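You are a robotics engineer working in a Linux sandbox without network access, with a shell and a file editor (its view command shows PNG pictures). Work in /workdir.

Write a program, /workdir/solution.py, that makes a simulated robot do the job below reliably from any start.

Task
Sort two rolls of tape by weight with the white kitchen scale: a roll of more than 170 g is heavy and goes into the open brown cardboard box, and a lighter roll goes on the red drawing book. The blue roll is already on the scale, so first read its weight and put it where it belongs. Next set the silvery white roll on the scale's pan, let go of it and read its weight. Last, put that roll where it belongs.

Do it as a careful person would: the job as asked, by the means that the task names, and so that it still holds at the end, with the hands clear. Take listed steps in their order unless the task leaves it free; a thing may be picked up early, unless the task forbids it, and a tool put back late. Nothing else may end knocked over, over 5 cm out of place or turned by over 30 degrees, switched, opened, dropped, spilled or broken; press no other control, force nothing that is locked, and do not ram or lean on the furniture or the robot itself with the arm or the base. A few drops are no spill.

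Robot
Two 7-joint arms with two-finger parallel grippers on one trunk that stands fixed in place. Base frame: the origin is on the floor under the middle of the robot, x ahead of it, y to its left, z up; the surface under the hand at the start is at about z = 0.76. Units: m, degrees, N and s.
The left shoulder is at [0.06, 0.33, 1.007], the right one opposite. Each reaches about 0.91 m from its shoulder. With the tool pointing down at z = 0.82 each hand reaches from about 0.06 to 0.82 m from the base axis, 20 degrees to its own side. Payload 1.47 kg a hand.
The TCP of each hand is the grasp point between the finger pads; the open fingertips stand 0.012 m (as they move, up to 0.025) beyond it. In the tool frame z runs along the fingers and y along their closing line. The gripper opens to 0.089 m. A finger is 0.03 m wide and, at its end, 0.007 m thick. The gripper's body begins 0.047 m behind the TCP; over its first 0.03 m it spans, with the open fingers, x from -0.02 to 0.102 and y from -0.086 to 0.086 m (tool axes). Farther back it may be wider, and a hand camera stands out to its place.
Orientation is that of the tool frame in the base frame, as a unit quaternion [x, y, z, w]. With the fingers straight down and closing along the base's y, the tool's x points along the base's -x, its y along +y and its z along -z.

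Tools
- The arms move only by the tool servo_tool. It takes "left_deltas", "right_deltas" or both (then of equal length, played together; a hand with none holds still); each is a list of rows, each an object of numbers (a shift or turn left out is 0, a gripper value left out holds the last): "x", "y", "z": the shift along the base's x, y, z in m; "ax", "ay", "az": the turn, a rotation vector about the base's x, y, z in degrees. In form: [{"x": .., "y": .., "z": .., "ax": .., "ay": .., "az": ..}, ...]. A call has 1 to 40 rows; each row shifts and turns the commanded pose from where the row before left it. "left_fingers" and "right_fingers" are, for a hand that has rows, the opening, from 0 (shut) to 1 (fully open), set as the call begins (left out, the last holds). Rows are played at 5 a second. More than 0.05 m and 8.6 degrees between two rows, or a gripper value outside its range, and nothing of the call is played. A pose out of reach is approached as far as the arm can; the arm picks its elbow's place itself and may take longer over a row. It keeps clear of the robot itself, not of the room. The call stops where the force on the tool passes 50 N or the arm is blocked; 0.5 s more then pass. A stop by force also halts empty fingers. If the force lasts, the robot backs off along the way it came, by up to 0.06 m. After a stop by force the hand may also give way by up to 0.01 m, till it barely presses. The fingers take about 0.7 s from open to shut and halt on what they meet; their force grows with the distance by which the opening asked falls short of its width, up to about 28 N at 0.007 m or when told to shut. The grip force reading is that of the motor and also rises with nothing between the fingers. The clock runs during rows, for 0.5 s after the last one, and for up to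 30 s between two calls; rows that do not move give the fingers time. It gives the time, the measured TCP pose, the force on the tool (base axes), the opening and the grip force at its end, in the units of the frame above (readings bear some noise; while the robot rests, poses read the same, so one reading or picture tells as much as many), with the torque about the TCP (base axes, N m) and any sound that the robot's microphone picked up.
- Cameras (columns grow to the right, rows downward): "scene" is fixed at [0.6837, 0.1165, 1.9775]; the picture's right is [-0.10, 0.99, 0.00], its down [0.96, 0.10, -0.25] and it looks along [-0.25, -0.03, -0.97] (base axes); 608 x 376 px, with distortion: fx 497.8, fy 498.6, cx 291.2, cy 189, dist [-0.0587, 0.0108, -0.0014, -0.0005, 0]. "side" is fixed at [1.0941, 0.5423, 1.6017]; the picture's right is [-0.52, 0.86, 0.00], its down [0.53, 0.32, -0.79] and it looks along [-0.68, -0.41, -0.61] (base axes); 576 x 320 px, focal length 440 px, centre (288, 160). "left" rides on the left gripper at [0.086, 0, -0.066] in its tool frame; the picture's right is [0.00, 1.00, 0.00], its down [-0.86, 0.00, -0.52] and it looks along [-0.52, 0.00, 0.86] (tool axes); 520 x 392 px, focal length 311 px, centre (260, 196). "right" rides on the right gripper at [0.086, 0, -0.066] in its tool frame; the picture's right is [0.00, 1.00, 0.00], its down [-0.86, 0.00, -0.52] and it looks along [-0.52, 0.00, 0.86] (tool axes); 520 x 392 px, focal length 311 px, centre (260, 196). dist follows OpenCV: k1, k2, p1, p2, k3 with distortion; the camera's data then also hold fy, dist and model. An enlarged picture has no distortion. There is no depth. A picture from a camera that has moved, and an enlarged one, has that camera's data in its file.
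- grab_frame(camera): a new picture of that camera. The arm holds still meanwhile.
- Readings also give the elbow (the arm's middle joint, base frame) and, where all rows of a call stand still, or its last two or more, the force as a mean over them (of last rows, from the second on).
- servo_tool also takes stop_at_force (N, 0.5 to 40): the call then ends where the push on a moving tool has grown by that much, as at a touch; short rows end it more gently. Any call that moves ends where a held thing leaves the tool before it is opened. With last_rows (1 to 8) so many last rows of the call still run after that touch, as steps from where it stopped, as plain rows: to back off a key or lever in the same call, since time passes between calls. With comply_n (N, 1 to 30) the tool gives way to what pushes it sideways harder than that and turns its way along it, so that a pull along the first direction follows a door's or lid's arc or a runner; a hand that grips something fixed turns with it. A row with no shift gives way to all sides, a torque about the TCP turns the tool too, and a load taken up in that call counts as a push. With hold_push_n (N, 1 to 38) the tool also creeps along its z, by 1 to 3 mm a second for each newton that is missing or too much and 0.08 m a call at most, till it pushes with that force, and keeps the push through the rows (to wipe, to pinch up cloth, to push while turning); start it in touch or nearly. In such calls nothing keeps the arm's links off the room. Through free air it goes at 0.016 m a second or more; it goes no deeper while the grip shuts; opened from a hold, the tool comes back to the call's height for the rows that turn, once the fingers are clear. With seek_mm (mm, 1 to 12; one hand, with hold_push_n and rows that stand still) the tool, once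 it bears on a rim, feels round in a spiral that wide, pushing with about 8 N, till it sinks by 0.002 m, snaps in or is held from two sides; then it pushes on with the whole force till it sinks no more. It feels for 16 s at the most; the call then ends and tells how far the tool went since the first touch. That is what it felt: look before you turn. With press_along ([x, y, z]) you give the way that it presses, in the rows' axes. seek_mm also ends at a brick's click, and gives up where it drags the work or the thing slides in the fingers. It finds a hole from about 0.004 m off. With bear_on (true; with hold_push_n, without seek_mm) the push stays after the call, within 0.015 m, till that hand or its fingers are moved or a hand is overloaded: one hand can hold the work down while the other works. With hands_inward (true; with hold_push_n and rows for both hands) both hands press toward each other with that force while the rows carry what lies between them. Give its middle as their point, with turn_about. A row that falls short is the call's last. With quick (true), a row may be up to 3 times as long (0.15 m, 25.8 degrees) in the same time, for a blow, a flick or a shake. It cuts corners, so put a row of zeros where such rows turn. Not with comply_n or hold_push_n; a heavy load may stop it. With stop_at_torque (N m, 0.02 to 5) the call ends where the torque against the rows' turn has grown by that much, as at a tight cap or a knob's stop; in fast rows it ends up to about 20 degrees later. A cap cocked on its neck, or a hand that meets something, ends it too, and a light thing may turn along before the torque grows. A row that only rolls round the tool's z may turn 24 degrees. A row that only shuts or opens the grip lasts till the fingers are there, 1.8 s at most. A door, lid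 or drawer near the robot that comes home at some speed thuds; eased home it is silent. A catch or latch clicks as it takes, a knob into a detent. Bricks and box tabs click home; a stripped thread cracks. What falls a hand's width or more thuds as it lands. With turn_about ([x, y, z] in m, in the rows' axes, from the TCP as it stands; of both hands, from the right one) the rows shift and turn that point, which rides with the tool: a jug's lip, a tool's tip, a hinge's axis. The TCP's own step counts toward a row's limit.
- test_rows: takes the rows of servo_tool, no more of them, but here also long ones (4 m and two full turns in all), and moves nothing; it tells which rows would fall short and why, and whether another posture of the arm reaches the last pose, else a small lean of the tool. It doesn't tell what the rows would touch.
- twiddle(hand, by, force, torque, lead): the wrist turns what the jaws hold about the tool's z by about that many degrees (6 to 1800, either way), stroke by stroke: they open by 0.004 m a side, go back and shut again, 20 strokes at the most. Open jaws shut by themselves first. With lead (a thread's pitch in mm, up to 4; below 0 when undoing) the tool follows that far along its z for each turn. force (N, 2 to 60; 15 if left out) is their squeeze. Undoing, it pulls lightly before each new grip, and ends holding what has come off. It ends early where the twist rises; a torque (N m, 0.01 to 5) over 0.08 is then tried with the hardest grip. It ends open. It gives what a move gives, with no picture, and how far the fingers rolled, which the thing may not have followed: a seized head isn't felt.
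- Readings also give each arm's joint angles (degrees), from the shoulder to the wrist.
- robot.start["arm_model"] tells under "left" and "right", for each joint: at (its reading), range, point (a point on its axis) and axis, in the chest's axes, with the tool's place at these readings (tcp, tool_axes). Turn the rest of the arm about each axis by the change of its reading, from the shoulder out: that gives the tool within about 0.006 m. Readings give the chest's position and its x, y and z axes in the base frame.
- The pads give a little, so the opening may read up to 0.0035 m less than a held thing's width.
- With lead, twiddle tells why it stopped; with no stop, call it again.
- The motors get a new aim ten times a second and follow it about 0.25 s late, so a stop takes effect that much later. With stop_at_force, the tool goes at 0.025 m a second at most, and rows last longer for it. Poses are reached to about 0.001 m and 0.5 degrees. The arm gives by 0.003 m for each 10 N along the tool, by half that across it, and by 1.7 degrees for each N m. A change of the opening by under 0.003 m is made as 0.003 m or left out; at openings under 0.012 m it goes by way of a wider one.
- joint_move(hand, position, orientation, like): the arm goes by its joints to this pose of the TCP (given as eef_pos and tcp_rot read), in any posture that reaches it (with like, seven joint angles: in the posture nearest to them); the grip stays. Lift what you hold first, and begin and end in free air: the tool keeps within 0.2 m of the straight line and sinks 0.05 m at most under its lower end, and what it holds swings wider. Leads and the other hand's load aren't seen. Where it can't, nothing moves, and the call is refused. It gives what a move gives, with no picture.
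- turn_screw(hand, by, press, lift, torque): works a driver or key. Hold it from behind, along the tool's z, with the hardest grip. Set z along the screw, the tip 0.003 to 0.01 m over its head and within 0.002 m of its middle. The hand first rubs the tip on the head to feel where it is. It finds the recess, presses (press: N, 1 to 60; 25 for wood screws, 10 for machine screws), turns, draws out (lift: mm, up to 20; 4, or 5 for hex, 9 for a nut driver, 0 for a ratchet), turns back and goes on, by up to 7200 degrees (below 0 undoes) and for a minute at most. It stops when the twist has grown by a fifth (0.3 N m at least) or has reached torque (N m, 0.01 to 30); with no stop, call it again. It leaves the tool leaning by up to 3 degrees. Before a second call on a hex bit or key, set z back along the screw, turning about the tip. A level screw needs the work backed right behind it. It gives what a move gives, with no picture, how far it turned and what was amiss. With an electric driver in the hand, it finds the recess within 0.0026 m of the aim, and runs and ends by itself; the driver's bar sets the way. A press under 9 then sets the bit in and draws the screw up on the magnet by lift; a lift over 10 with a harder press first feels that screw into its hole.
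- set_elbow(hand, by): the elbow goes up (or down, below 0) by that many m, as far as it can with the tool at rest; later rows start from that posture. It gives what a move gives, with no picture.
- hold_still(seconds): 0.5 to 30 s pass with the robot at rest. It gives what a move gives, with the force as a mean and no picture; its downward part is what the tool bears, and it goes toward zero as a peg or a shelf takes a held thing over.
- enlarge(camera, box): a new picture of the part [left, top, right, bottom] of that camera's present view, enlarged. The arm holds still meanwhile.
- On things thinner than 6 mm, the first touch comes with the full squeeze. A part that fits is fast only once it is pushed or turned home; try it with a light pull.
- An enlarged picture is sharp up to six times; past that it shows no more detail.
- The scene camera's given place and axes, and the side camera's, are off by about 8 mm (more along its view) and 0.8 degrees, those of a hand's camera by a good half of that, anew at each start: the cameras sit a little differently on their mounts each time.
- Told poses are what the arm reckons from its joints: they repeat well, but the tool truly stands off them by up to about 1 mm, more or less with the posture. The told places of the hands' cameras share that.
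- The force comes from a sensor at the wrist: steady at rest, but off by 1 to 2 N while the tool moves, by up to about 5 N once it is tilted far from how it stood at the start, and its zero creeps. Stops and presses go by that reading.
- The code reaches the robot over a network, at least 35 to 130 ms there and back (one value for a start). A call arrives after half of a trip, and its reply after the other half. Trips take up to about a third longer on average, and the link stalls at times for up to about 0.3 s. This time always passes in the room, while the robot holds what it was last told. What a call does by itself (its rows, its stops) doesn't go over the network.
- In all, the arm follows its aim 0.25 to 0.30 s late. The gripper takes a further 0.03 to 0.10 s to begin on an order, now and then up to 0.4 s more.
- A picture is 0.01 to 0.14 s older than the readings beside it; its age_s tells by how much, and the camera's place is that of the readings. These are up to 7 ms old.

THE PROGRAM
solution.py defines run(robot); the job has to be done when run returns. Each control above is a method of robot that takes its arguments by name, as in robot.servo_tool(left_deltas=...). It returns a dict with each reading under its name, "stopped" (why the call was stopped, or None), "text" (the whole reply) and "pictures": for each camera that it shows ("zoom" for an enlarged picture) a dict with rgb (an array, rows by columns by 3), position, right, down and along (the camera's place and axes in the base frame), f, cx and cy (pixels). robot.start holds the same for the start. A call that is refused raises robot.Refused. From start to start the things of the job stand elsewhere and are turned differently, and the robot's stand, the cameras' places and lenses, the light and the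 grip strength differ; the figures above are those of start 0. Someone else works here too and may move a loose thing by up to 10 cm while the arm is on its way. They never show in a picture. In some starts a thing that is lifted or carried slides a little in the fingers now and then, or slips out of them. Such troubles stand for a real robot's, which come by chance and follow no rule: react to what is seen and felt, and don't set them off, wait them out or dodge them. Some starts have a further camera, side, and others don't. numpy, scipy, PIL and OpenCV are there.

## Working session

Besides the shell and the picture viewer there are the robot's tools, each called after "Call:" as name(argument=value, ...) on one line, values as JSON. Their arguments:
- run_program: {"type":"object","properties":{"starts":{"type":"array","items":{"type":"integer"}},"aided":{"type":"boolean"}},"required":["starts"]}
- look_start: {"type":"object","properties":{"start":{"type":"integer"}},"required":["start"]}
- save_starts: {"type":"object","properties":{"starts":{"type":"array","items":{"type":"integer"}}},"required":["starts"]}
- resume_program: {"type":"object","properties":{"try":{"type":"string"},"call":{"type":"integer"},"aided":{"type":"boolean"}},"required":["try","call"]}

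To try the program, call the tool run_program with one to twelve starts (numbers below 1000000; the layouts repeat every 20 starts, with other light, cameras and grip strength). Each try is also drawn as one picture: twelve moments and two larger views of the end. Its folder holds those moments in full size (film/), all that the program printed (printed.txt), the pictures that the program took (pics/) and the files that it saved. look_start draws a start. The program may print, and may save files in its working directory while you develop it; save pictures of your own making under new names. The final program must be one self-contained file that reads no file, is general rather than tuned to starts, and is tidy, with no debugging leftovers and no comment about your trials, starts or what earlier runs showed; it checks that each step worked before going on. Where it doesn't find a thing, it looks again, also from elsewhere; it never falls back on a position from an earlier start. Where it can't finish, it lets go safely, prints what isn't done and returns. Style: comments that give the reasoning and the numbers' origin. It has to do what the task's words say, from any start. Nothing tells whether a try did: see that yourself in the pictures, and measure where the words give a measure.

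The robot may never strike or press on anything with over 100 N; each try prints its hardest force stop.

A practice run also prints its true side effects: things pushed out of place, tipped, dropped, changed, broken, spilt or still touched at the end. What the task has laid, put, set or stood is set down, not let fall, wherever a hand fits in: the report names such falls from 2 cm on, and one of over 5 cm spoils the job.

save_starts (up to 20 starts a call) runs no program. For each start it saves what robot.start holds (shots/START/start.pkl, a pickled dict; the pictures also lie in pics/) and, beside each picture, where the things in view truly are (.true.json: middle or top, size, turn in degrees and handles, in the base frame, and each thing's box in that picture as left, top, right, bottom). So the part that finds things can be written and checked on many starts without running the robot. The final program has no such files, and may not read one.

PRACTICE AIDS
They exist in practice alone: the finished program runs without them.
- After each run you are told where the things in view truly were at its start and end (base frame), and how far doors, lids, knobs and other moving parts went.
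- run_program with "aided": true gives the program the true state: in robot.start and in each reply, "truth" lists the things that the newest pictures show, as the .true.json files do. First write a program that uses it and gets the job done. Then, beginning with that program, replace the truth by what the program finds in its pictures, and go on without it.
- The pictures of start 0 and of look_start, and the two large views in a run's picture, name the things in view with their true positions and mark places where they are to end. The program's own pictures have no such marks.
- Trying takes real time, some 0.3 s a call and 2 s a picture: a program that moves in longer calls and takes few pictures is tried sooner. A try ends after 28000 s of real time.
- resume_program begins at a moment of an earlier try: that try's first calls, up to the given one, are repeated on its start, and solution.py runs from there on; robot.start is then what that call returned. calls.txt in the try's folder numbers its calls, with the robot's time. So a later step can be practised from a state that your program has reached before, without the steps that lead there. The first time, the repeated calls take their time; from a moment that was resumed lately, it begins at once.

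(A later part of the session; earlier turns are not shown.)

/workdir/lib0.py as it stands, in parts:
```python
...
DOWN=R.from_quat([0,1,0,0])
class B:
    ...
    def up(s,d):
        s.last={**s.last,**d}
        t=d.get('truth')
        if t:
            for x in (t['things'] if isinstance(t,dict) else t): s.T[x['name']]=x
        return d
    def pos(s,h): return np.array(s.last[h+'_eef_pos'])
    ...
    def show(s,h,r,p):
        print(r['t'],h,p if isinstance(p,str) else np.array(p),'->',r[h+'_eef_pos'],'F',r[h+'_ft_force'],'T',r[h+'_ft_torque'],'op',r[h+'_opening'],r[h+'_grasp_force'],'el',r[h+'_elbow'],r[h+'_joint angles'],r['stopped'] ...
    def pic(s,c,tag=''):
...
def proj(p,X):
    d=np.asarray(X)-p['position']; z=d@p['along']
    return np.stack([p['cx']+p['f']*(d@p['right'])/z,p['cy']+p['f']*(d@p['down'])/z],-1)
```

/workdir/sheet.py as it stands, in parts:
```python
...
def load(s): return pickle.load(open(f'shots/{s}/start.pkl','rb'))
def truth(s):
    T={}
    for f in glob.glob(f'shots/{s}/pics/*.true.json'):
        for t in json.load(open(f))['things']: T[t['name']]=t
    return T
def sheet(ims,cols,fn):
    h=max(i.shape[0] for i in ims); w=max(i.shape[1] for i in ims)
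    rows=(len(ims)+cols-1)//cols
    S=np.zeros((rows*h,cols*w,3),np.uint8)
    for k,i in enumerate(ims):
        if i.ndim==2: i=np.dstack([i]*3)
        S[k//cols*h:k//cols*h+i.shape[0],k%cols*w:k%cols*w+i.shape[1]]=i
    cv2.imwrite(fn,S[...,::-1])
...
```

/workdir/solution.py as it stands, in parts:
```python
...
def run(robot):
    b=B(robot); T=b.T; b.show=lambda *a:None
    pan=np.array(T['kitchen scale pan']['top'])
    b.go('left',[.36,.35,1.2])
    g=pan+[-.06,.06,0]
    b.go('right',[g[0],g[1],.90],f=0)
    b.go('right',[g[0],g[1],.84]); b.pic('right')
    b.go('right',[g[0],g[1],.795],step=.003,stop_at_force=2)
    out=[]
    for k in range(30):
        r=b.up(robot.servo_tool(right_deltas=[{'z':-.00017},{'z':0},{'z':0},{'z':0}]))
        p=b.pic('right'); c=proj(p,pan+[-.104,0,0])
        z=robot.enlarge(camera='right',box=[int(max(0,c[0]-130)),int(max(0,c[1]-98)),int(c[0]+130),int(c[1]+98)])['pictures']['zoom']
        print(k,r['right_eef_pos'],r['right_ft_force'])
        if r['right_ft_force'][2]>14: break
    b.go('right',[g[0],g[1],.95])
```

```bash
cd /workdir; cat > col.py <<'E'
from sheet import *
from lib0 import proj
def rot(a): a=np.radians(a); return np.array([[np.cos(a),-np.sin(a),0],[np.sin(a),np.cos(a),0],[0,0,1]])
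S={}
a=np.linspace(0,2*np.pi,24,endpoint=False); C=np.c_[np.cos(a),np.sin(a),0*a]
for s in range(60):
    d=load(s);T=truth(s)
    bl=np.array(T['masking tape']['centre']); si=np.array(T['duct tape']['centre']); bk=np.array(T['drawing book']['centre']); bx=np.array(T['open cardboard box']['centre']); pan=np.array(T['kitchen scale pan']['top'])
    Rb=rot(T['drawing book']['yaw'])
    g=lambda xs,ys,z: np.array([[x,y,z] for x in xs for y in ys])
    P={'blue':bl+[0,0,.013]+C*.049,'silver':si+[0,0,.024]+C*.049,'scale':pan+g([-.07,.07],[-.065,.065],0),
       'red':bk+g([-.08,.08],np.linspace(-.08,.08,5),.006)@Rb.T,'purple':bk+g(np.linspace(-.07,.07,5),[.122],.006)@Rb.T,
       'box':bx+g(np.linspace(-.12,.1,6),np.linspace(-.1,.1,5),.08),'table':pan+g([.13,.15],np.linspace(-.1,.2,10),-.018)}
    for c in ('left','right'):
        p=d['pictures'][c]; im=cv2.GaussianBlur(p['rgb'].astype(np.float32),(0,0),.8)
        for n,X in P.items():
            if n=='box' and c=='right': continue
            uv=np.round(proj(p,X)).astype(int); ok=(uv[:,0]>3)&(uv[:,0]<516)&(uv[:,1]>3)&(uv[:,1]<230)
            if ok.sum()<len(X)*.6: continue
            v=im[uv[ok,1],uv[ok,0]]+8
            f=np.c_[np.log(v[:,0]/v[:,1]),np.log(v[:,2]/v[:,1]),v.max(1)-8]
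            S.setdefault(n,[]).append(np.median(f,0)); S.setdefault(n+'_all',[]).extend(f)
np.set_printoptions(precision=2,suppress=True)
for n,v in S.items():
    v=np.array(v); q=[0,50,100] if '_' not in n else [2,10,90,98]
    print(n,len(v),'R/G',np.percentile(v[:,0],q),'B/G',np.percentile(v[:,1],q),'V',np.percentile(v[:,2],q))
print([s for s in range(60) if 'side' not in load(s)['pictures']])
print([s for s in range(20,60) if truth(s)['duct tape']['centre']!=truth(s%20)['duct tape']['centre']])
ims=[]
for s in range(20,60):
    i=load(s)['pictures']['right']['rgb'].copy(); cv2.putText(i,str(s),(5,25),0,1,(255,255,0),2); ims.append(cv2.resize(i[:240],None,fx=.55,fy=.55,interpolation=cv2.INTER_AREA))
sheet(ims,6,f'pics/right.png')
E
python3 col.py
```

```text
blue 116 R/G [-0.42 -0.3  -0.01] B/G [0.03 0.47 0.56] V [115.33 160.37 229.02]
blue_all 2762 R/G [-0.44 -0.4  -0.09  0.01] B/G [0.   0.19 0.54 0.57] V [111.45 126.81 202.68 231.73]
silver 114 R/G [-0.14 -0.03  0.14] B/G [-0.05  0.04  0.12] V [154.29 196.6  252.55]
silver_all 2630 R/G [-0.14 -0.07  0.02  0.08] B/G [-0.07 -0.02  0.07  0.13] V [121.85 161.32 230.98 249.26]
scale 115 R/G [-0.14 -0.02  0.14] B/G [-0.08  0.01  0.09] V [166.75 224.74 254.9 ]
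scale_all 446 R/G [-0.11 -0.07  0.01  0.04] B/G [-0.05 -0.02  0.04  0.07] V [161.87 180.28 254.58 254.97]
red 58 R/G [0.49 0.72 0.83] B/G [-0.13 -0.04  0.02] V [188.74 230.49 254.8 ]
red_all 553 R/G [0.49 0.61 0.8  0.85] B/G [-0.14 -0.1   0.    0.03] V [188.03 199.61 254.53 254.91]
purple 56 R/G [0.1  0.2  0.59] B/G [-0.03  0.35  0.51] V [ 71.99  98.34 251.23]
purple_all 272 R/G [0.08 0.12 0.37 0.49] B/G [0.18 0.27 0.46 0.5 ] V [ 72.06  83.44 126.79 159.8 ]
table 104 R/G [-0.62 -0.49 -0.4 ] B/G [0.23 0.3  0.4 ] V [ 60.3   84.65 122.24]
table_all 2070 R/G [-0.69 -0.62 -0.39  0.06] B/G [-0.08  0.24  0.35  0.38] V [ 57.85  66.52 107.9  148.35]
box 50 R/G [0.04 0.14 0.21] B/G [-0.31 -0.22 -0.14] V [ 61.21 100.08 131.61]
box_all 1187 R/G [0.05 0.09 0.19 0.22] B/G [-0.33 -0.28 -0.18 -0.15] V [ 46.48  62.08 131.01 150.9 ]
[]
[]
```

View /workdir/pics/right.png

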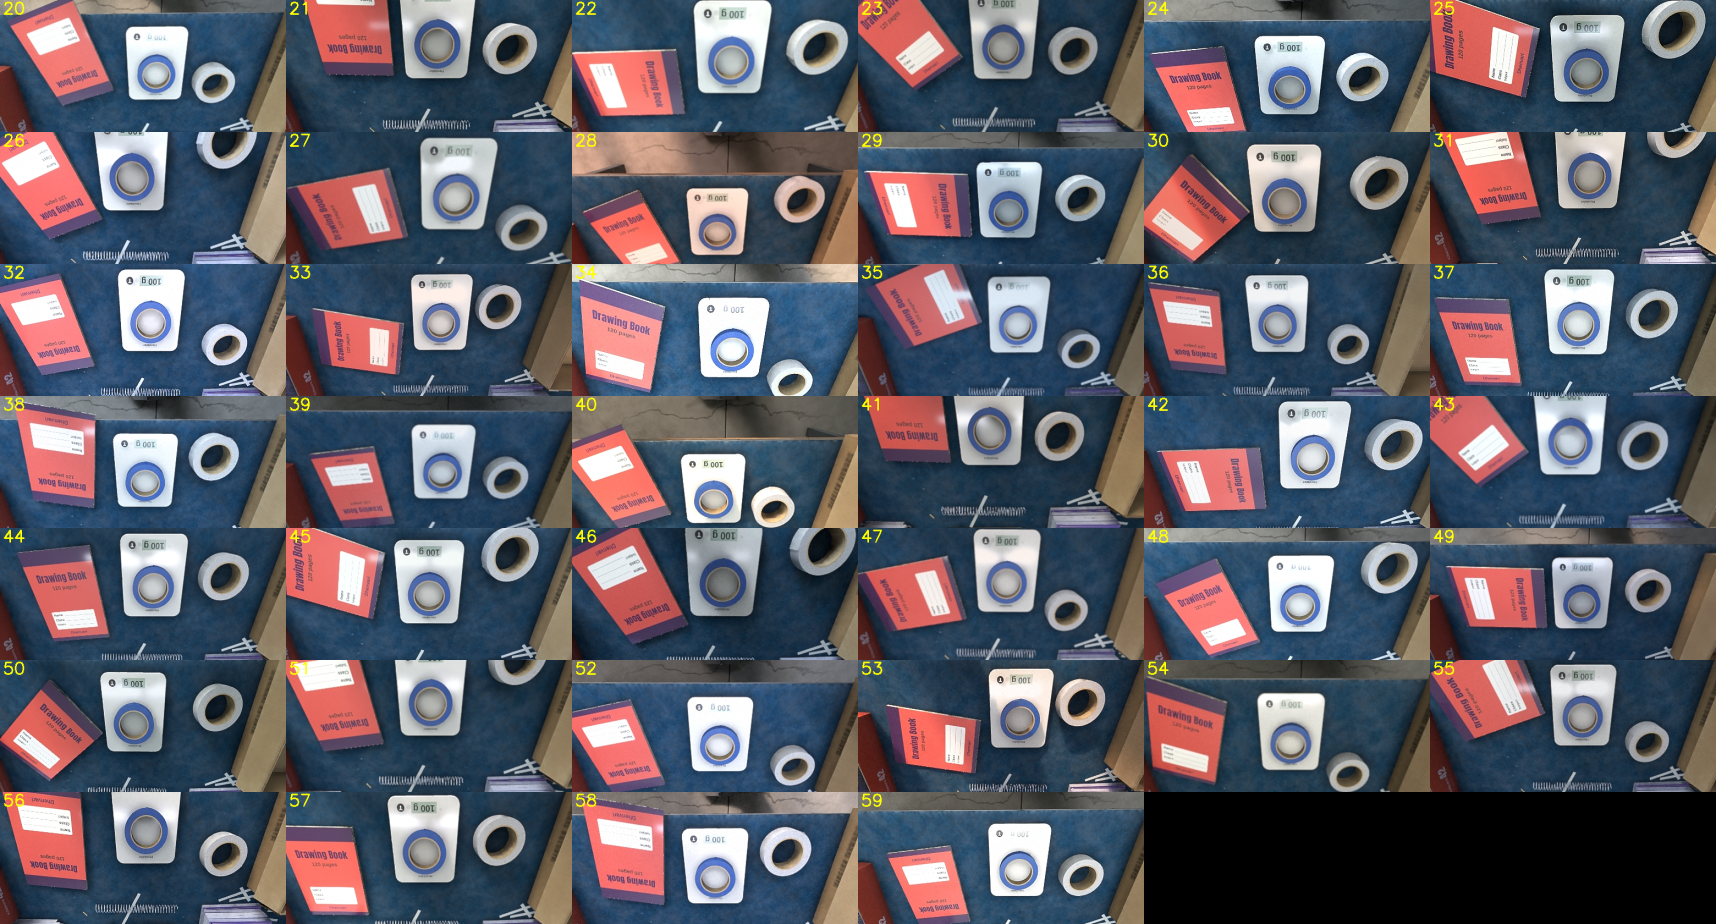

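```bash
cd /workdir; mkdir -p src; cat > src/a_see.py <<'E'
import itertools
from dataclasses import dataclass

import cv2
import numpy as np
from scipy import ndimage
from scipy.optimize import least_squares
from scipy.spatial.transform import Rotation

HEAVY_G = 170
TABLE = 0.76
UP = np.array([0.0, 0.0, 1.0])
# The part of the room that is searched: the table, as far as the hands reach.
AREA_X, AREA_Y = (0.15, 0.85), (-0.75, 0.75)


# ---------------------------------------------------------------- the things

def turn(yaw):
    return Rotation.from_euler("z", yaw, degrees=True)


def circle(count):
    angle = np.linspace(0, 2 * np.pi, count, endpoint=False)
    return np.stack([np.cos(angle), np.sin(angle), 0 * angle], 1)


def rectangle(half, z, rounding=0.0):
    """Points round a level rectangle with rounded corners."""
    arc = circle(16 if rounding else 4) @ turn(1).as_matrix().T
    return np.sign(arc) * [half[0] - rounding, half[1] - rounding, 0] + rounding * arc + z * UP


@dataclass(frozen=True, eq=False)
class Stand:
    """A thing that a roll is put on or in. Its x runs along its longer side."""
    name: str
    colour: str
    half: tuple        # half length and half width of its top
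    top: float
    floor: float       # the height at which a roll rests on it
    hull: np.ndarray   # points whose convex hull is its outline in any picture


@dataclass(frozen=True)
class Roll:
    name: str
    colour: str
    radius: float
    height: float


# Sizes are those of the things themselves, as measured.
SCALE = Stand("scale", "white", (0.110, 0.085), TABLE + 0.018, TABLE + 0.018,
              np.vstack([rectangle((0.110, 0.085), TABLE + z, 0.018) for z in (0.004, 0.018)]))
BOOK = Stand("drawing book", "cover", (0.1375, 0.095), TABLE + 0.011, TABLE + 0.011,
             rectangle((0.1375, 0.095), TABLE + 0.011))
BOX = Stand("cardboard box", "cardboard", (0.18, 0.13), TABLE + 0.16, TABLE + 0.006,
            np.vstack([rectangle((0.18, 0.13), TABLE + z) for z in (0, 0.16)]
                      + [rectangle(half, TABLE + 0.06) for half in ((0.194, 0.125), (0.175, 0.1435))]))
BLUE = Roll("blue roll", "blue", 0.056, 0.025)
SILVER = Roll("silvery roll", "silver", 0.0575, 0.048)
BORE, CORE = 0.038, 0.041          # inner and outer radius of either roll's cardboard core


@dataclass
class Spot:
    """Where a stand is: the point on the floor under its middle, and its yaw in degrees."""
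    at: np.ndarray
    yaw: float

    def world(self, points):
        return self.at + turn(self.yaw).apply(points)

    def local(self, points):
        return turn(-self.yaw).apply(points - self.at)


@dataclass
class Ring:
    """Where a roll is: the middle of its upper face, and that face's normal."""
    at: np.ndarray
    axis: np.ndarray

    @property
    def tilt(self):
        return angle_between(self.axis, UP)

    def spokes(self, count):
        return shortest_turn(UP, self.axis).apply(circle(count))


def unit(vector):
    return vector / np.linalg.norm(vector)


def angle_between(a, b):
    return np.degrees(np.arccos(np.clip(a @ b, -1, 1)))


def shortest_turn(a, b):
    return Rotation.from_quat([*np.cross(a, b), 1 + a @ b])


# ---------------------------------------------------------------- seeing

def ramp(value, low, high):
    return np.clip((value - low) / (high - low), 0, 1)


class Picture:
    """One camera picture as a pinhole view, with maps of how well each pixel fits a colour."""

    def __init__(self, data):
        self.position = np.asarray(data["position"], float)
        self.axes = np.array([data["right"], data["down"], data["along"]], float)
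        self.f = data["f"]
        self.centre = np.array([data["cx"], data["cy"]])
        rgb = np.ascontiguousarray(data["rgb"])
        if data.get("dist") is not None:
            lens = np.array([[self.f, 0, data["cx"]], [0, data["fy"], data["cy"]], [0, 0, 1]])
            rgb = cv2.undistort(rgb, lens, np.asarray(data["dist"], float))
        self.rgb = rgb.astype(np.float32)

        # Ratios of the channels hardly change with shade; the 8 keeps grain in the dark quiet.
        # Typical (red, blue) values: table (-0.5, 0.3), blue tape (-0.3, 0.5), white (0, 0),
        # cardboard (0.15, -0.25), the cover's red (0.7, 0) and its purple bands (0.2, 0.35).
        # The limits lie between them, with room for a colour cast of about 0.12.
        smooth = cv2.GaussianBlur(self.rgb, (0, 0), 0.7) + 8
        red, blue = (np.log(smooth[..., k] / smooth[..., 1]) for k in (0, 2))
        light = smooth.mean(2)
        grey = ramp(np.abs(red - blue), 0.36, 0.24) * ramp(np.abs(red + blue), 0.4, 0.25)
        self.maps = {
            "white": grey * ramp(light, 100, 145),
            "silver": grey * ramp(light, 60, 100),
            "blue": ramp(blue - red, 0.25, 0.45) * ramp(red + blue, -0.2, 0.0),
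            "cover": ramp(red + blue, 0.22, 0.42) * ramp(red, -0.05, 0.08),
            "cardboard": ramp(-blue, 0.04, 0.14) * ramp(red - blue, 0.1, 0.22) * ramp(red, 0.7, 0.5),
            "yellowness": -blue,
        }

    def pixel(self, points):
        """Columns and rows of points; those behind the camera land far outside."""
        seen = (points - self.position) @ self.axes.T
        return self.centre - 0.5 + self.f * seen[..., :2] / np.maximum(seen[..., 2:], 1e-3)

    def shows(self, points):
        pixel = self.pixel(points)
        return np.all((pixel >= 0) & (pixel <= np.array(self.rgb.shape[1::-1]) - 1), -1)

    def sample(self, image, points):
        pixel = np.moveaxis(self.pixel(points), -1, 0)
        return ndimage.map_coordinates(image, pixel[::-1], order=1)


def grid(xs, ys, step, z):
    x, y = np.meshgrid(np.arange(*xs, step), np.arange(*ys, step), indexing="ij")
    return np.stack([x, y, np.full_like(x, z)], -1)


def peaks(score, count, apart):
    """Indices of the highest local maxima of a map."""
    found = np.argwhere((score == ndimage.maximum_filter(score, apart)) & (score > 0))
    return sorted(map(tuple, found), key=lambda index: -score[index])[:count]


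def sharpened(image, blur):
    """An image less its blur. Summed inside an outline, only steps along the outline count."""
    return image - cv2.GaussianBlur(image, (0, 0), blur)


def fit_stand(picture, stand, spot):
    """Moves a stand's outline onto the edge of its colour. Gives (spot, contrast from 0 to 1)."""
    def outline(pose):
        points = Spot(np.array([*pose[:2], 0]), pose[2]).world(stand.hull)
        return cv2.convexHull(np.clip(picture.pixel(points), -4000, 4000).astype(np.float32))

    def inside(pose, image):
        mask = np.zeros(image.shape, np.uint8)
        cv2.fillConvexPoly(mask, np.round(outline(pose) * 16).astype(np.int32), 1, shift=4)
        return cv2.mean(image, mask)[0] * cv2.countNonZero(mask)

    pose = np.array([*spot.at[:2], spot.yaw])
    moves = np.vstack([np.zeros(3), np.eye(3), -np.eye(3)]) * [1, 1, 300]  # 3 degrees to the cm
    for blur, step in ((14, 0.008), (7, 0.004), (4, 0.002), (4, 0.001)):
        edges = sharpened(picture.maps[stand.colour], blur)
        for _ in range(15):
            best = np.argmax([inside(pose + step * move, edges) for move in moves])
            pose += step * moves[best]
            if best == 0:
                break
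    # A full step gives blur / sqrt(2 pi) for each pixel of outline. Outline beyond the
    # picture's border gives nothing, so a thing that is half out of view scores low.
    full = cv2.arcLength(outline(pose), True) * blur / np.sqrt(2 * np.pi)
    return Spot(np.array([*pose[:2], 0]), pose[2]), inside(pose, edges) / full


def find_stand(picture, stand):
    """Tries the stand's top everywhere and at all yaws. Gives (spot, contrast) of the best fit."""
    step = 0.006
    points = grid(AREA_X, AREA_Y, step, stand.top)
    edges = picture.sample(sharpened(picture.maps[stand.colour], 14), points)
    reach = step * np.ceil(np.hypot(*stand.half) / step)
    patch = grid(*[(-reach, reach + step / 2)] * 2, step, 0)
    yaws = np.arange(-90, 90, 10)
    shapes = [np.all(np.abs(patch @ turn(yaw).as_matrix())[..., :2] < stand.half, -1) for yaw in yaws]
    scores = np.array([cv2.filter2D(edges, -1, shape.astype(np.float32), borderType=cv2.BORDER_CONSTANT)
                       for shape in shapes])
    fits = [fit_stand(picture, stand, Spot(points[at] * [1, 1, 0], yaws[scores.argmax(0)[at]]))
            for at in peaks(scores.max(0), 3, 15)]
    return max(fits, key=lambda fit: fit[1], default=(None, 0))


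def fit_ring(picture, roll, ring, free):
    """Fits the circle where the cardboard core meets the tape, which shows on any background.

    If free, height and tilt are fitted too, from the circle's size and shape in the picture.
    Gives (ring, the share of the circle that was found with the roll's colour round it).
    """
    # Yellowness falls from the core (0.25) to silver (0) or blue (-0.5) tape. Clipping it at
    # the tape's level hides the further fall from silver tape to the blue table.
    low, high = (-0.4, 0.15) if roll is BLUE else (-0.02, 0.2)
    core = ramp(picture.maps["yellowness"], low, high)
    pixel_size = np.linalg.norm(ring.at - picture.position) / picture.f
    slack = max(0.0008, pixel_size)
    first, across = ring, ring.spokes(4)[:2]

    def posed(change):
        if not free:
            return Ring(first.at + change @ across, first.axis)
        return Ring(first.at + change[:3], unit(first.axis + change[3:] @ across / CORE))

    def misses(change, rays):
        trial = posed(change)
        depth = (trial.at - picture.position) @ trial.axis / (rays @ trial.axis)
        return np.linalg.norm(picture.position + rays * depth[:, None] - trial.at, axis=1) - CORE

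    change = np.zeros(5 if free else 2)
    for window in (0.011, 0.007, 0.004, 0.003):
        spokes = ring.spokes(72)
        radii = CORE + np.arange(-window - 3 * slack, window + 3 * slack, slack / 4)
        points = ring.at + spokes[:, None] * radii[:, None]
        profile = picture.sample(core, points)
        # Steps are taken over three times the slack, about the width of a blurred edge.
        fall = ndimage.gaussian_filter1d(profile[:, :-12] - profile[:, 12:], 2, axis=1)
        good = (fall.max(1) > 0.2) & picture.shows(points).all(1)
        if good.sum() < 18:
            return ring, 0.0
        rays = points[good, fall.argmax(1)[good] + 6] - picture.position
        # The weak pull to the first guess only settles what a part of a circle leaves open.
        change = least_squares(lambda c: np.r_[misses(c, rays), 0.03 * c], change,
                               loss="cauchy", f_scale=slack, x_scale=0.001).x
        ring = posed(change)
    tape = picture.sample(picture.maps[roll.colour], ring.at + spokes[good] * (CORE + roll.radius) / 2)
    return ring, np.sum((np.abs(misses(change, rays)) < 1.5 * slack) & (tape > 0.4)) / len(spokes)


def ring_guesses(picture, roll, axis, xs=AREA_X, ys=AREA_Y):
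    """The likeliest places for a roll with this axis: its colour all round a brown core."""
    lean = np.hypot(*axis[:2])
    points = grid(xs, ys, 0.005, TABLE + 0.01 + roll.height * axis[2] + roll.radius * lean)
    spokes = Ring(UP, axis).spokes(16)
    core = cv2.dilate(picture.maps["cardboard"], np.ones((3, 3), np.uint8))

    def share(image, radius):
        return picture.sample(image, points[..., None, :] + radius * spokes).mean(-1)

    score = share(picture.maps[roll.colour], (CORE + roll.radius) / 2) ** 2 * share(core, BORE - 0.002)
    return [(score[at], Ring(points[at], axis)) for at in peaks(score, 3, 9)]
E
cat > boxfit.py <<'E'
import sys; sys.path.insert(0,'src')
from sheet import *
from a_see import *
ims=[]
for s,c in ((0,'left'),(9,'left'),(3,'side'),(9,'side'),(0,'scene'),(8,'side'),(15,'right'),(13,'side'),(19,'scene')):
    d=load(s);T=truth(s); P=Picture(d['pictures'][c]); t=T['open cardboard box']
    sp=Spot(np.array([*t['centre'][:2],0]),t['yaw']); sp,q=fit_stand(P,BOX,sp)
    print(s,c,sp.at[:2]-t['centre'][:2],sp.yaw-t['yaw'],q)
    im=cv2.resize(P.rgb.astype(np.uint8),None,fx=2,fy=2,interpolation=cv2.INTER_CUBIC)
    uv=(P.pixel(sp.world(BOX.hull))+.5)*2-.5
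    for k in range(0,16,4): cv2.polylines(im,[np.round(uv[k:k+4]).astype(np.int32)],True,[(0,255,0),(255,0,0),(255,255,0),(0,255,255)][k//4],1)
    m=np.clip(uv.mean(0),[300,240],[im.shape[1]-300,im.shape[0]-240]).astype(int); ims.append(im[m[1]-240:m[1]+240,m[0]-300:m[0]+300])
sheet(ims,3,'pics/box.png')
E
python3 boxfit.py
```

```text
0 left [0.011 0.006] 0.0 0.35861197477706286
9 left [ 0.    -0.009] 0.0 0.48178385303596083
3 side [-0.001  0.016] -2.4 0.49875795044122945
9 side [-0.004 -0.006] -0.30000000000001137 0.46771191380887356
0 scene [-0.004 -0.008] 0.0 0.6537246190727352
8 side [-0.009  0.004] 0.0 0.5364271808134817
15 right [-0.004  0.004] 0.0 0.256338443742119
13 side [-0.013 -0.001] 0.5999999999999943 0.5081802356557406
19 scene [-0.009 -0.004] 0.0 0.48279023530215076
```

View /workdir/pics/box.png

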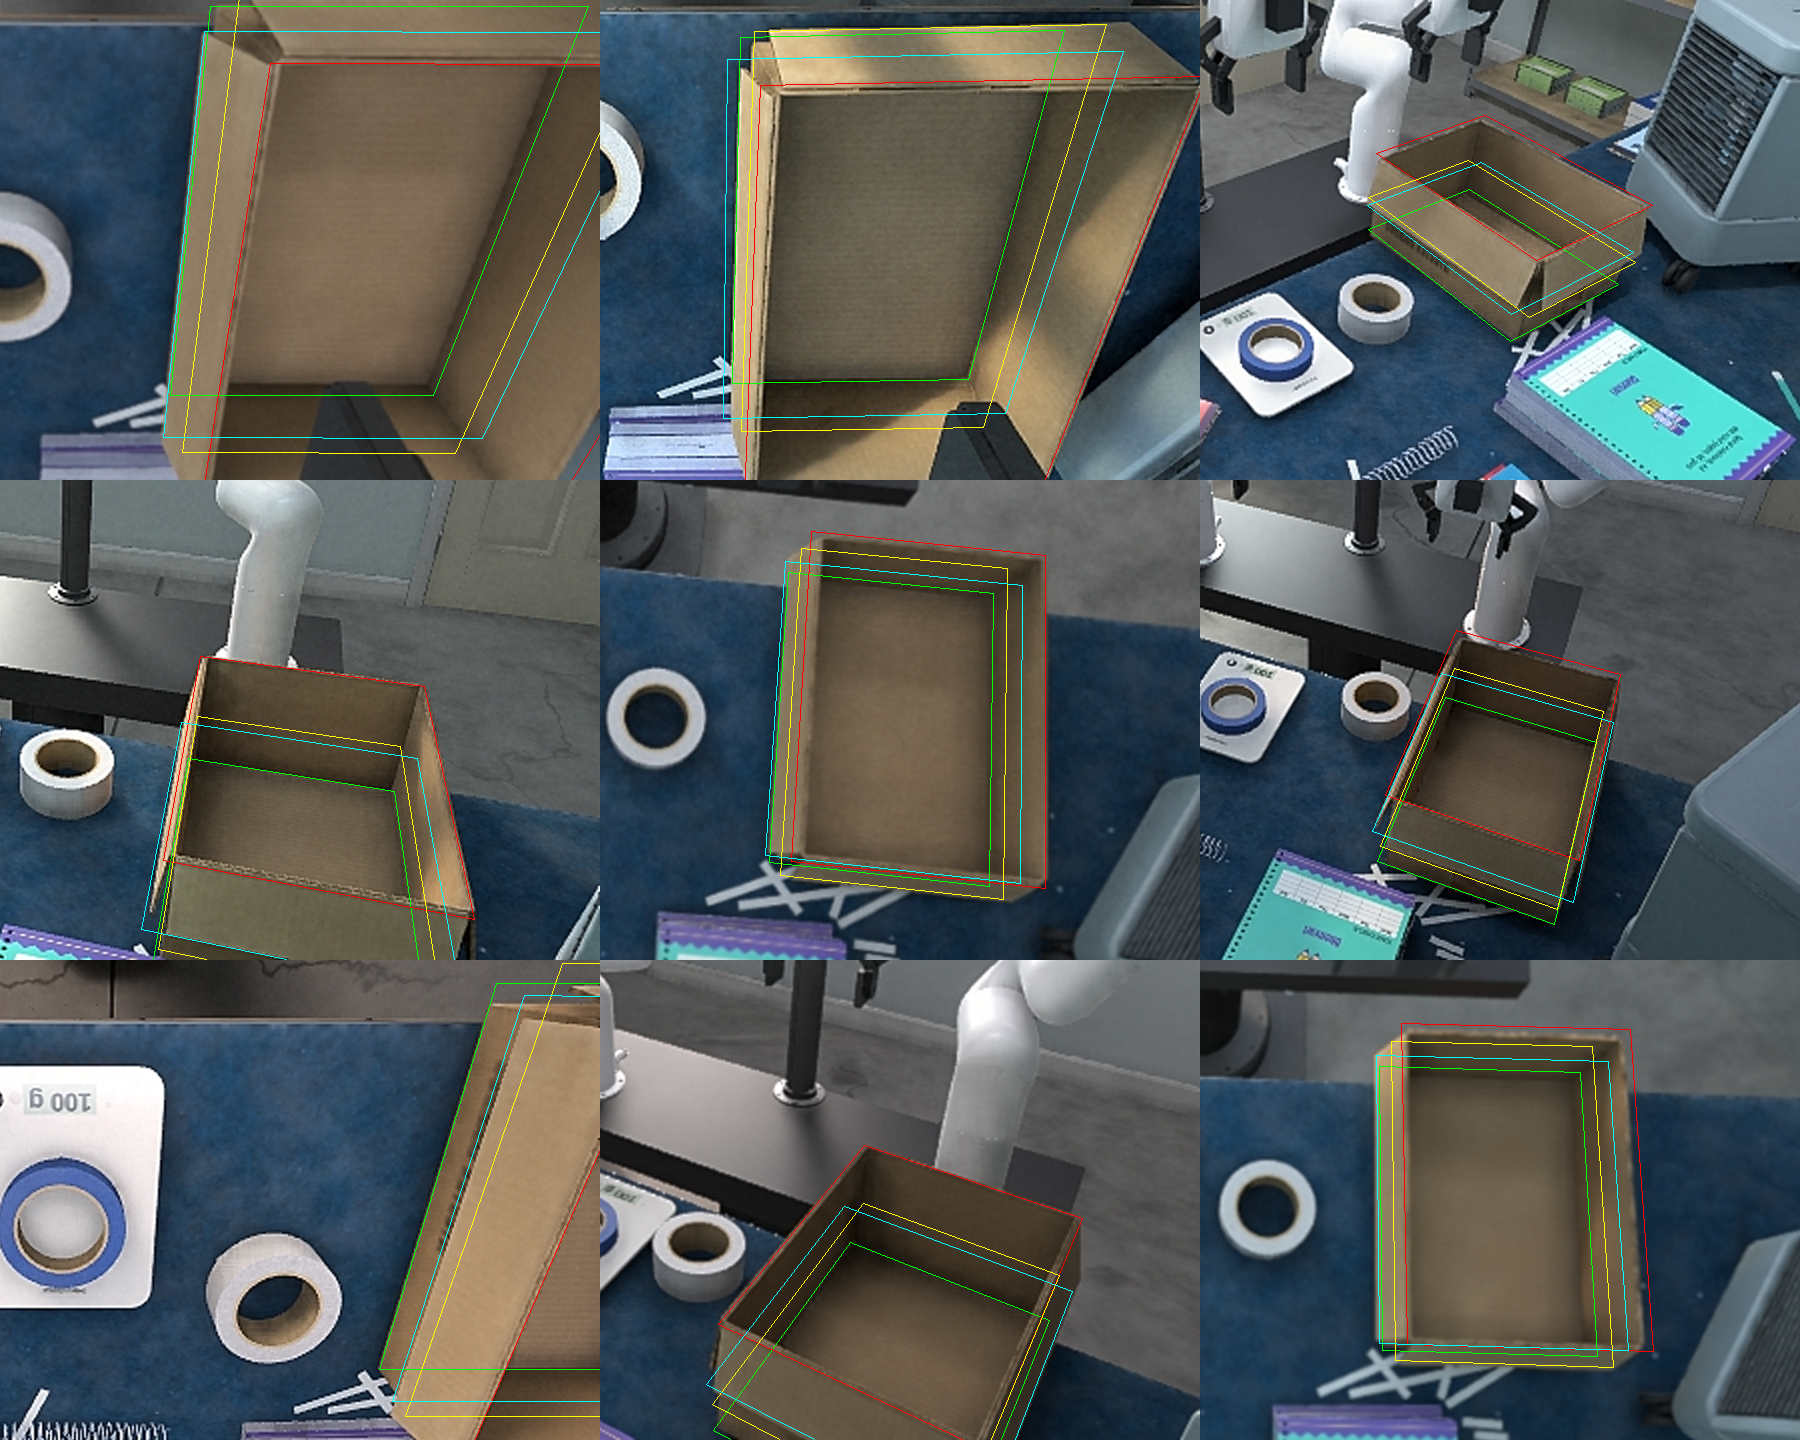

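```bash
cd /workdir; cat lib0.py > solution.py; cat >> solution.py <<'E'
CAM=np.array([.086,0,-.066]); AX=np.array([[0,1,0],[-.856,0,-.5175],[-.5175,0,.856]])
def view(cam,target,yaw=0):
    cam=np.array(cam); a=np.array(target)-cam; a/=np.linalg.norm(a)
    r=R.from_euler('z',yaw,degrees=True).apply([0,1,0]); r-=a*(r@a); r/=np.linalg.norm(r)
    q=R.from_matrix(np.array([r,np.cross(a,r),a]).T@AX)
    return cam-q.apply(CAM),q
def mv(b,**g):
    D={h:np.r_[p-b.pos(h),np.degrees((q*b.rot(h).inv()).as_rotvec())] for h,(p,q) in g.items()}
    n=int(max(max(np.ceil(np.linalg.norm(d[:3])/.04),np.ceil(np.linalg.norm(d[3:])/7),1) for d in D.values()))
    kw={h+'_deltas':[dict(zip(('x','y','z','ax','ay','az'),map(float,d/n)))]*n for h,d in D.items()}
    kw.update({h+'_fingers':.6 for h in D})
    r=b.up(b.r.servo_tool(**kw))
    for h,(p,q) in g.items(): print(r['t'],h,p,'err',np.round(np.linalg.norm(b.pos(h)-p),3),np.round(np.degrees((q*b.rot(h).inv()).magnitude()),1),r[h+'_elbow'],r[h+'_joint angles'],r['stopped'])
def run(robot):
    b=B(robot); T=b.T; b.show=lambda *a:None
    pan=np.array(T['kitchen scale pan']['top']); sil=np.array(T['duct tape']['centre'])
    out={}
    def pic(h,n): out[n]=(b.pic(h),dict(b.T))
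    mv(b,left=view([.31,.30,1.33],[.51,.33,.76],10),right=view([.31,-.27,1.33],[.51,-.25,.76],-10))
    pic('left','survey_l'); pic('right','survey_r')
    mv(b,left=view([.33,.25,1.30],[.50,-.2,.77],0),right=view([.33,-.42,1.28],[.50,.12,.8],0))
    pic('left','watch_l'); pic('right','watch_r')
    mv(b,right=view(pan+[-.22,0,.25],pan+[-.02,0,0]))
    pic('right','disp')
    c=proj(out['disp'][0],pan+[-.104,.0,0])
    out['zoom']=(robot.enlarge(camera='right',box=[int(c[0]-70),int(c[1]-52),int(c[0]+70),int(c[1]+53)])['pictures']['zoom'],dict(b.T))
    mv(b,right=view([.33,-.42,1.28],[.50,.12,.8],0))
    q=R.from_euler('z',20,degrees=True)*DOWN
    g=sil-q.apply([0,.048,0]); g[2]=.93
    mv(b,left=(g,q)); pic('left','hover')
    g[2]=.845
    mv(b,left=(g,q)); pic('left','close')
    pickle.dump(out,open('data.pkl','wb'))
E
```

```text
(no output)
```

Call:
run_program(starts=[20,23,26,28,29,34,39,40,48,53,57,59], aided=true)

```text
start 20: the program ran to its end; ended at 14 s after 14 calls; force stops 0; side effects: none; picture: runs/007_start20/film.png
truly, at the start (base frame, m): masking tape middle [0.478, -0.03, 0.79], turned -90.0 degrees; drawing book middle [0.436, -0.299, 0.765], turned -73.0 degrees; duct tape middle [0.509, 0.146, 0.784], turned -80.0 degrees; kitchen scale pan top [0.478, -0.03, 0.778], turned -90.0 degrees; open cardboard box middle [0.482, 0.427, 0.84], turned 0.0 degrees; kitchen scale tare button middle [0.374, -0.085, 0.779], slid to -0.0 (shut 0.0, open 0.002)
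truly, at the end (base frame, m): masking tape middle [0.478, -0.03, 0.79], turned -90.0 degrees; drawing book middle [0.436, -0.299, 0.765], turned -73.0 degrees; duct tape middle [0.509, 0.146, 0.784], turned -80.0 degrees; kitchen scale pan top [0.478, -0.03, 0.778], turned -90.0 degrees; open cardboard box middle [0.482, 0.427, 0.84], turned 0.0 degrees; kitchen scale middle [0.46, -0.03, 0.769], turned -90.0 degrees; kitchen scale tare button middle [0.374, -0.085, 0.779], slid to -0.0 (shut 0.0, open 0.002); paper offcut middle [0.683, 0.29, 0.76], its own corners [[0.65, 0.352, 0.76], [0.708, 0.225, 0.76], [0.716, 0.229, 0.76], [0.659, 0.356, 0.76]], 100% lying open; binding coil middle [0.735, -0.062, 0.775], turned -1.0 degrees; paper offcut middle [0.687, 0.312, 0.76], its own corners [[0.71, 0.339, 0.76], [0.657, 0.293, 0.76], [0.664, 0.286, 0.76], [0.716, 0.332, 0.76]], 100% lying open; paper offcut middle [0.75, -0.084, 0.76], its own corners [[0.819, -0.111, 0.76], [0.685, -0.047, 0.76], [0.681, -0.056, 0.76], [0.814, -0.12, 0.76]], 100% lying open; paper offcut middle [0.689, 0.362, 0.76], its own corners [[0.661, 0.458, 0.76], [0.708, 0.264, 0.76], [0.717, 0.266, 0.76], [0.67, 0.461, 0.76]], 100% lying open; paper offcut middle [0.662, 0.39, 0.76], its own corners [[0.715, 0.379, 0.76], [0.611, 0.41, 0.76], [0.609, 0.401, 0.76], [0.712, 0.37, 0.76]], 100% lying open; punched notebook middle [0.864, 0.277, 0.768], turned 92.0 degrees; punched notebook middle [0.876, 0.273, 0.836], turned 90.0 degrees; punched notebook middle [0.874, 0.275, 0.819], turned 91.0 degrees
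truly, parts that move: kitchen scale tare button slides from 0 (shut) to 2 (open) mm: -0 at the start, -0 to -0 on the way, -0 at the end
1.8 left [0.38   0.3115 1.248 ] err 0.001 0.3 [0.1038, 0.4399, 1.28] [90.4, -27.8, -56.0, 75.7, -17.6, 127.1, -141.0] None
1.8 right [ 0.3802 -0.2731  1.2475] err 0.001 0.2 [0.0659, -0.34, 1.3042] [19.2, -9.4, -13.0, 77.6, 6.8, 122.0, -162.7] None
4.8 left [0.3915 0.1865 1.2373] err 0.001 0.3 [0.1372, 0.5028, 1.237] [100.5, -44.2, -57.9, 90.6, -0.7, 102.6, -149.7] None
4.8 right [ 0.3903 -0.3465  1.2279] err 0.001 0.4 [0.0859, -0.515, 1.239] [82.9, -41.8, -67.4, 84.3, 5.9, 116.8, -175.4] None
7.7 right [ 0.3519 -0.03    0.9738] err 0.0 0.2 [0.0811, -0.37, 1.301] [81.6, -15.9, -30.6, 131.1, -16.5, 59.0, -120.2] None
10.6 right [ 0.3903 -0.3465  1.2279] err 0.001 0.5 [0.1271, -0.5678, 1.1732] [95.6, -61.3, -56.1, 84.4, -9.1, 117.1, -157.2] None
13.0 left [0.5254 0.1009 0.93  ] err 0.001 0.3 [0.204, 0.365, 1.2651] [147.5, -24.5, -113.3, 108.3, -24.8, 63.8, -116.3] None
14.4 left [0.5254 0.1009 0.845 ] err 0.001 0.3 [0.239, 0.369, 1.241] [153.7, -31.8, -121.5, 113.4, -34.1, 53.8, -110.8] None

start 23: the program ran to its end; ended at 13 s after 14 calls; force stops 0; side effects: none; picture: runs/007_start23/film.png
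truly, at the start (base frame, m): masking tape middle [0.378, -0.13, 0.79], turned -90.0 degrees; drawing book middle [0.346, -0.403, 0.765], turned 123.0 degrees; duct tape middle [0.387, 0.057, 0.784], turned -137.0 degrees; kitchen scale pan top [0.378, -0.13, 0.778], turned -90.0 degrees; open cardboard box middle [0.382, 0.327, 0.84], turned 0.0 degrees; kitchen scale middle [0.36, -0.13, 0.769], turned -90.0 degrees; kitchen scale tare button middle [0.274, -0.185, 0.779], slid to -0.0 (shut 0.0, open 0.002)
truly, at the end (base frame, m): masking tape middle [0.378, -0.13, 0.79], turned -90.0 degrees; drawing book middle [0.346, -0.403, 0.765], turned 123.0 degrees; duct tape middle [0.387, 0.057, 0.784], turned -137.0 degrees; kitchen scale pan top [0.378, -0.13, 0.778], turned -90.0 degrees; open cardboard box middle [0.382, 0.327, 0.84], turned 0.0 degrees; kitchen scale middle [0.36, -0.13, 0.769], turned -90.0 degrees; kitchen scale tare button middle [0.274, -0.185, 0.779], slid to -0.0 (shut 0.0, open 0.002); paper offcut middle [0.583, 0.19, 0.76], its own corners [[0.55, 0.252, 0.76], [0.608, 0.125, 0.76], [0.616, 0.129, 0.76], [0.559, 0.256, 0.76]], 100% lying open; paper offcut middle [0.587, 0.212, 0.76], its own corners [[0.61, 0.239, 0.76], [0.557, 0.193, 0.76], [0.564, 0.186, 0.76], [0.616, 0.232, 0.76]], 100% lying open; binding coil middle [0.635, -0.162, 0.775], turned -1.0 degrees; paper offcut middle [0.589, 0.262, 0.76], its own corners [[0.561, 0.358, 0.76], [0.608, 0.164, 0.76], [0.617, 0.166, 0.76], [0.57, 0.361, 0.76]], 100% lying open; paper offcut middle [0.65, -0.183, 0.76], its own corners [[0.718, -0.211, 0.76], [0.585, -0.147, 0.76], [0.581, -0.156, 0.76], [0.714, -0.22, 0.76]], 100% lying open; paper offcut middle [0.642, 0.325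, 0.76], its own corners [[0.638, 0.348, 0.76], [0.636, 0.302, 0.76], [0.645, 0.301, 0.76], [0.647, 0.348, 0.76]], 100% lying open; punched notebook middle [0.764, 0.177, 0.768], turned 92.0 degrees; punched notebook middle [0.776, 0.173, 0.836], turned 90.0 degrees; punched notebook middle [0.774, 0.175, 0.819], turned 91.0 degrees
truly, parts that move: kitchen scale tare button slides from 0 (shut) to 2 (open) mm: -0 at the start, -0 to -0 on the way, -0 at the end; fan rotor turns from 0 (shut) to 360 (open) degrees: -0 at the start, -0 to -0 on the way, -0 at the end
1.4 left [0.38   0.3115 1.248 ] err 0.001 0.4 [0.0747, 0.3921, 1.2982] [65.5, -16.6, -48.1, 77.2, -7.3, 123.5, -154.0] None
1.4 right [ 0.3802 -0.2731  1.2475] err 0.0 0.3 [0.071, -0.37, 1.3019] [53.5, -12.9, -39.3, 78.1, 1.6, 121.4, -156.2] None
3.7 left [0.3915 0.1865 1.2373] err 0.001 0.3 [0.0922, 0.443, 1.281] [83.4, -26.8, -59.1, 89.7, 15.2, 105.2, -165.6] None
3.7 right [ 0.3903 -0.3465  1.2279] err 0.001 0.2 [0.087, -0.516, 1.2379] [83.4, -42.2, -67.5, 84.2, 5.7, 116.7, -175.4] None
6.5 right [ 0.2519 -0.13    0.9738] err 0.001 0.7 [-0.0031, -0.4927, 1.2481] [65.4, -45.7, -11.6, 153.6, -16.4, 68.3, -117.7] None
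9.3 right [ 0.3903 -0.3465  1.2279] err 0.001 0.4 [0.1238, -0.562, 1.182] [94.7, -59.0, -58.0, 83.8, -7.4, 117.2, -158.6] None
11.8 left [0.4034 0.0119 0.93  ] err 0.001 0.2 [0.102, 0.281, 1.298] [75.8, 2.6, -33.3, 120.6, 1.6, 57.3, -118.5] None
13.1 left [0.4034 0.0119 0.845 ] err 0.001 0.2 [0.1147, 0.2411, 1.286] [73.0, 11.2, -30.8, 126.7, 8.1, 44.1, -123.3] None

start 26: the program ran to its end; ended at 13 s after 14 calls; force stops 0; side effects: none; picture: runs/007_start26/film.png
truly, at the start (base frame, m): masking tape middle [0.378, -0.13, 0.79], turned -90.0 degrees; drawing book middle [0.408, -0.366, 0.765], turned -69.0 degrees; duct tape middle [0.295, 0.087, 0.784], turned 5.0 degrees; kitchen scale pan top [0.378, -0.13, 0.778], turned -90.0 degrees; open cardboard box middle [0.382, 0.327, 0.84], turned 0.0 degrees; kitchen scale middle [0.36, -0.13, 0.769], turned -90.0 degrees; kitchen scale tare button middle [0.274, -0.185, 0.779], slid to -0.0 (shut 0.0, open 0.002)
truly, at the end (base frame, m): masking tape middle [0.378, -0.13, 0.79], turned -90.0 degrees; drawing book middle [0.408, -0.366, 0.765], turned -69.0 degrees; duct tape middle [0.295, 0.087, 0.784], turned 5.0 degrees; kitchen scale pan top [0.378, -0.13, 0.778], turned -90.0 degrees; open cardboard box middle [0.382, 0.327, 0.84], turned 0.0 degrees; kitchen scale middle [0.36, -0.13, 0.769], turned -90.0 degrees; kitchen scale tare button middle [0.274, -0.185, 0.779], slid to -0.0 (shut 0.0, open 0.002); paper offcut middle [0.583, 0.19, 0.76], its own corners [[0.55, 0.252, 0.76], [0.608, 0.125, 0.76], [0.616, 0.129, 0.76], [0.559, 0.256, 0.76]], 100% lying open; paper offcut middle [0.587, 0.212, 0.76], its own corners [[0.61, 0.239, 0.76], [0.557, 0.193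, 0.76], [0.564, 0.186, 0.76], [0.616, 0.232, 0.76]], 100% lying open; paper offcut middle [0.562, 0.29, 0.76], its own corners [[0.615, 0.279, 0.76], [0.511, 0.31, 0.76], [0.509, 0.301, 0.76], [0.612, 0.27, 0.76]], 100% lying open; paper offcut middle [0.589, 0.262, 0.76], its own corners [[0.561, 0.358, 0.76], [0.608, 0.164, 0.76], [0.617, 0.166, 0.76], [0.57, 0.361, 0.76]], 100% lying open; binding coil middle [0.635, -0.162, 0.775], turned -1.0 degrees; paper offcut middle [0.65, -0.183, 0.76], its own corners [[0.718, -0.211, 0.76], [0.585, -0.147, 0.76], [0.581, -0.156, 0.76], [0.714, -0.22, 0.76]], 100% lying open; paper offcut middle [0.578, 0.351, 0.76], its own corners [[0.531, 0.418, 0.76], [0.618, 0.28, 0.76], [0.626, 0.285, 0.76], [0.539, 0.423, 0.76]], 100% lying open; paper offcut middle [0.642, 0.325, 0.76], its own corners [[0.638, 0.348, 0.76], [0.636, 0.302, 0.76], [0.645, 0.301, 0.76], [0.647, 0.348, 0.76]], 100% lying open
truly, parts that move: kitchen scale tare button slides from 0 (shut) to 2 (open) mm: -0 at the start, -0 to -0 on the way, -0 at the end; fan rotor turns from 0 (shut) to 360 (open) degrees: -0 at the start, -0 to -0 on the way, -0 at the end
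1.6 left [0.38   0.3115 1.248 ] err 0.001 0.1 [0.072, 0.3778, 1.3001] [57.5, -14.0, -43.8, 77.0, -5.2, 123.5, -157.2] None
1.6 right [ 0.3802 -0.2731  1.2475] err 0.001 0.2 [0.068, -0.355, 1.303] [38.4, -10.8, -28.2, 77.9, 4.2, 121.5, -159.3] None
3.8 left [0.3915 0.1865 1.2373] err 0.001 0.2 [0.0741, 0.3969, 1.2969] [65.2, -17.0, -51.9, 89.0, 24.6, 108.8, -174.5] None
3.8 right [ 0.3903 -0.3465  1.2279] err 0.001 0.4 [0.087, -0.5161, 1.238] [83.2, -42.2, -67.1, 84.2, 5.4, 116.9, -175.2] None
6.6 right [ 0.2519 -0.13    0.9738] err 0.001 0.2 [-0.0031, -0.4942, 1.2469] [65.3, -46.1, -12.1, 153.9, -16.2, 68.0, -117.7] None
9.4 right [ 0.3903 -0.3465  1.2279] err 0.001 0.3 [0.123, -0.563, 1.1809] [94.6, -59.3, -57.6, 84.1, -7.6, 117.0, -159.0] None
11.8 left [0.3114 0.0419 0.93  ] err 0.001 0.3 [0.0499, 0.349, 1.304] [53.0, -14.2, -4.0, 138.3, -1.0, 55.9, -110.5] None
13.2 left [0.3114 0.0419 0.845 ] err 0.0 0.2 [0.079, 0.311, 1.3041] [52.7, -5.1, -3.9, 144.9, -0.3, 40.1, -111.1] None

start 28: the program ran to its end; ended at 16 s after 14 calls; force stops 0; side effects: none; picture: runs/007_start28/film.png
truly, at the start (base frame, m): masking tape middle [0.478, -0.03, 0.79], turned -90.0 degrees; drawing book middle [0.518, -0.295, 0.765], turned 110.0 degrees; duct tape middle [0.379, 0.192, 0.784], turned -70.0 degrees; kitchen scale pan top [0.478, -0.03, 0.778], turned -90.0 degrees; open cardboard box middle [0.482, 0.427, 0.84], turned 0.0 degrees; kitchen scale tare button middle [0.374, -0.085, 0.779], slid to -0.0 (shut 0.0, open 0.002); kitchen scale middle [0.46, -0.03, 0.769], turned -90.0 degrees
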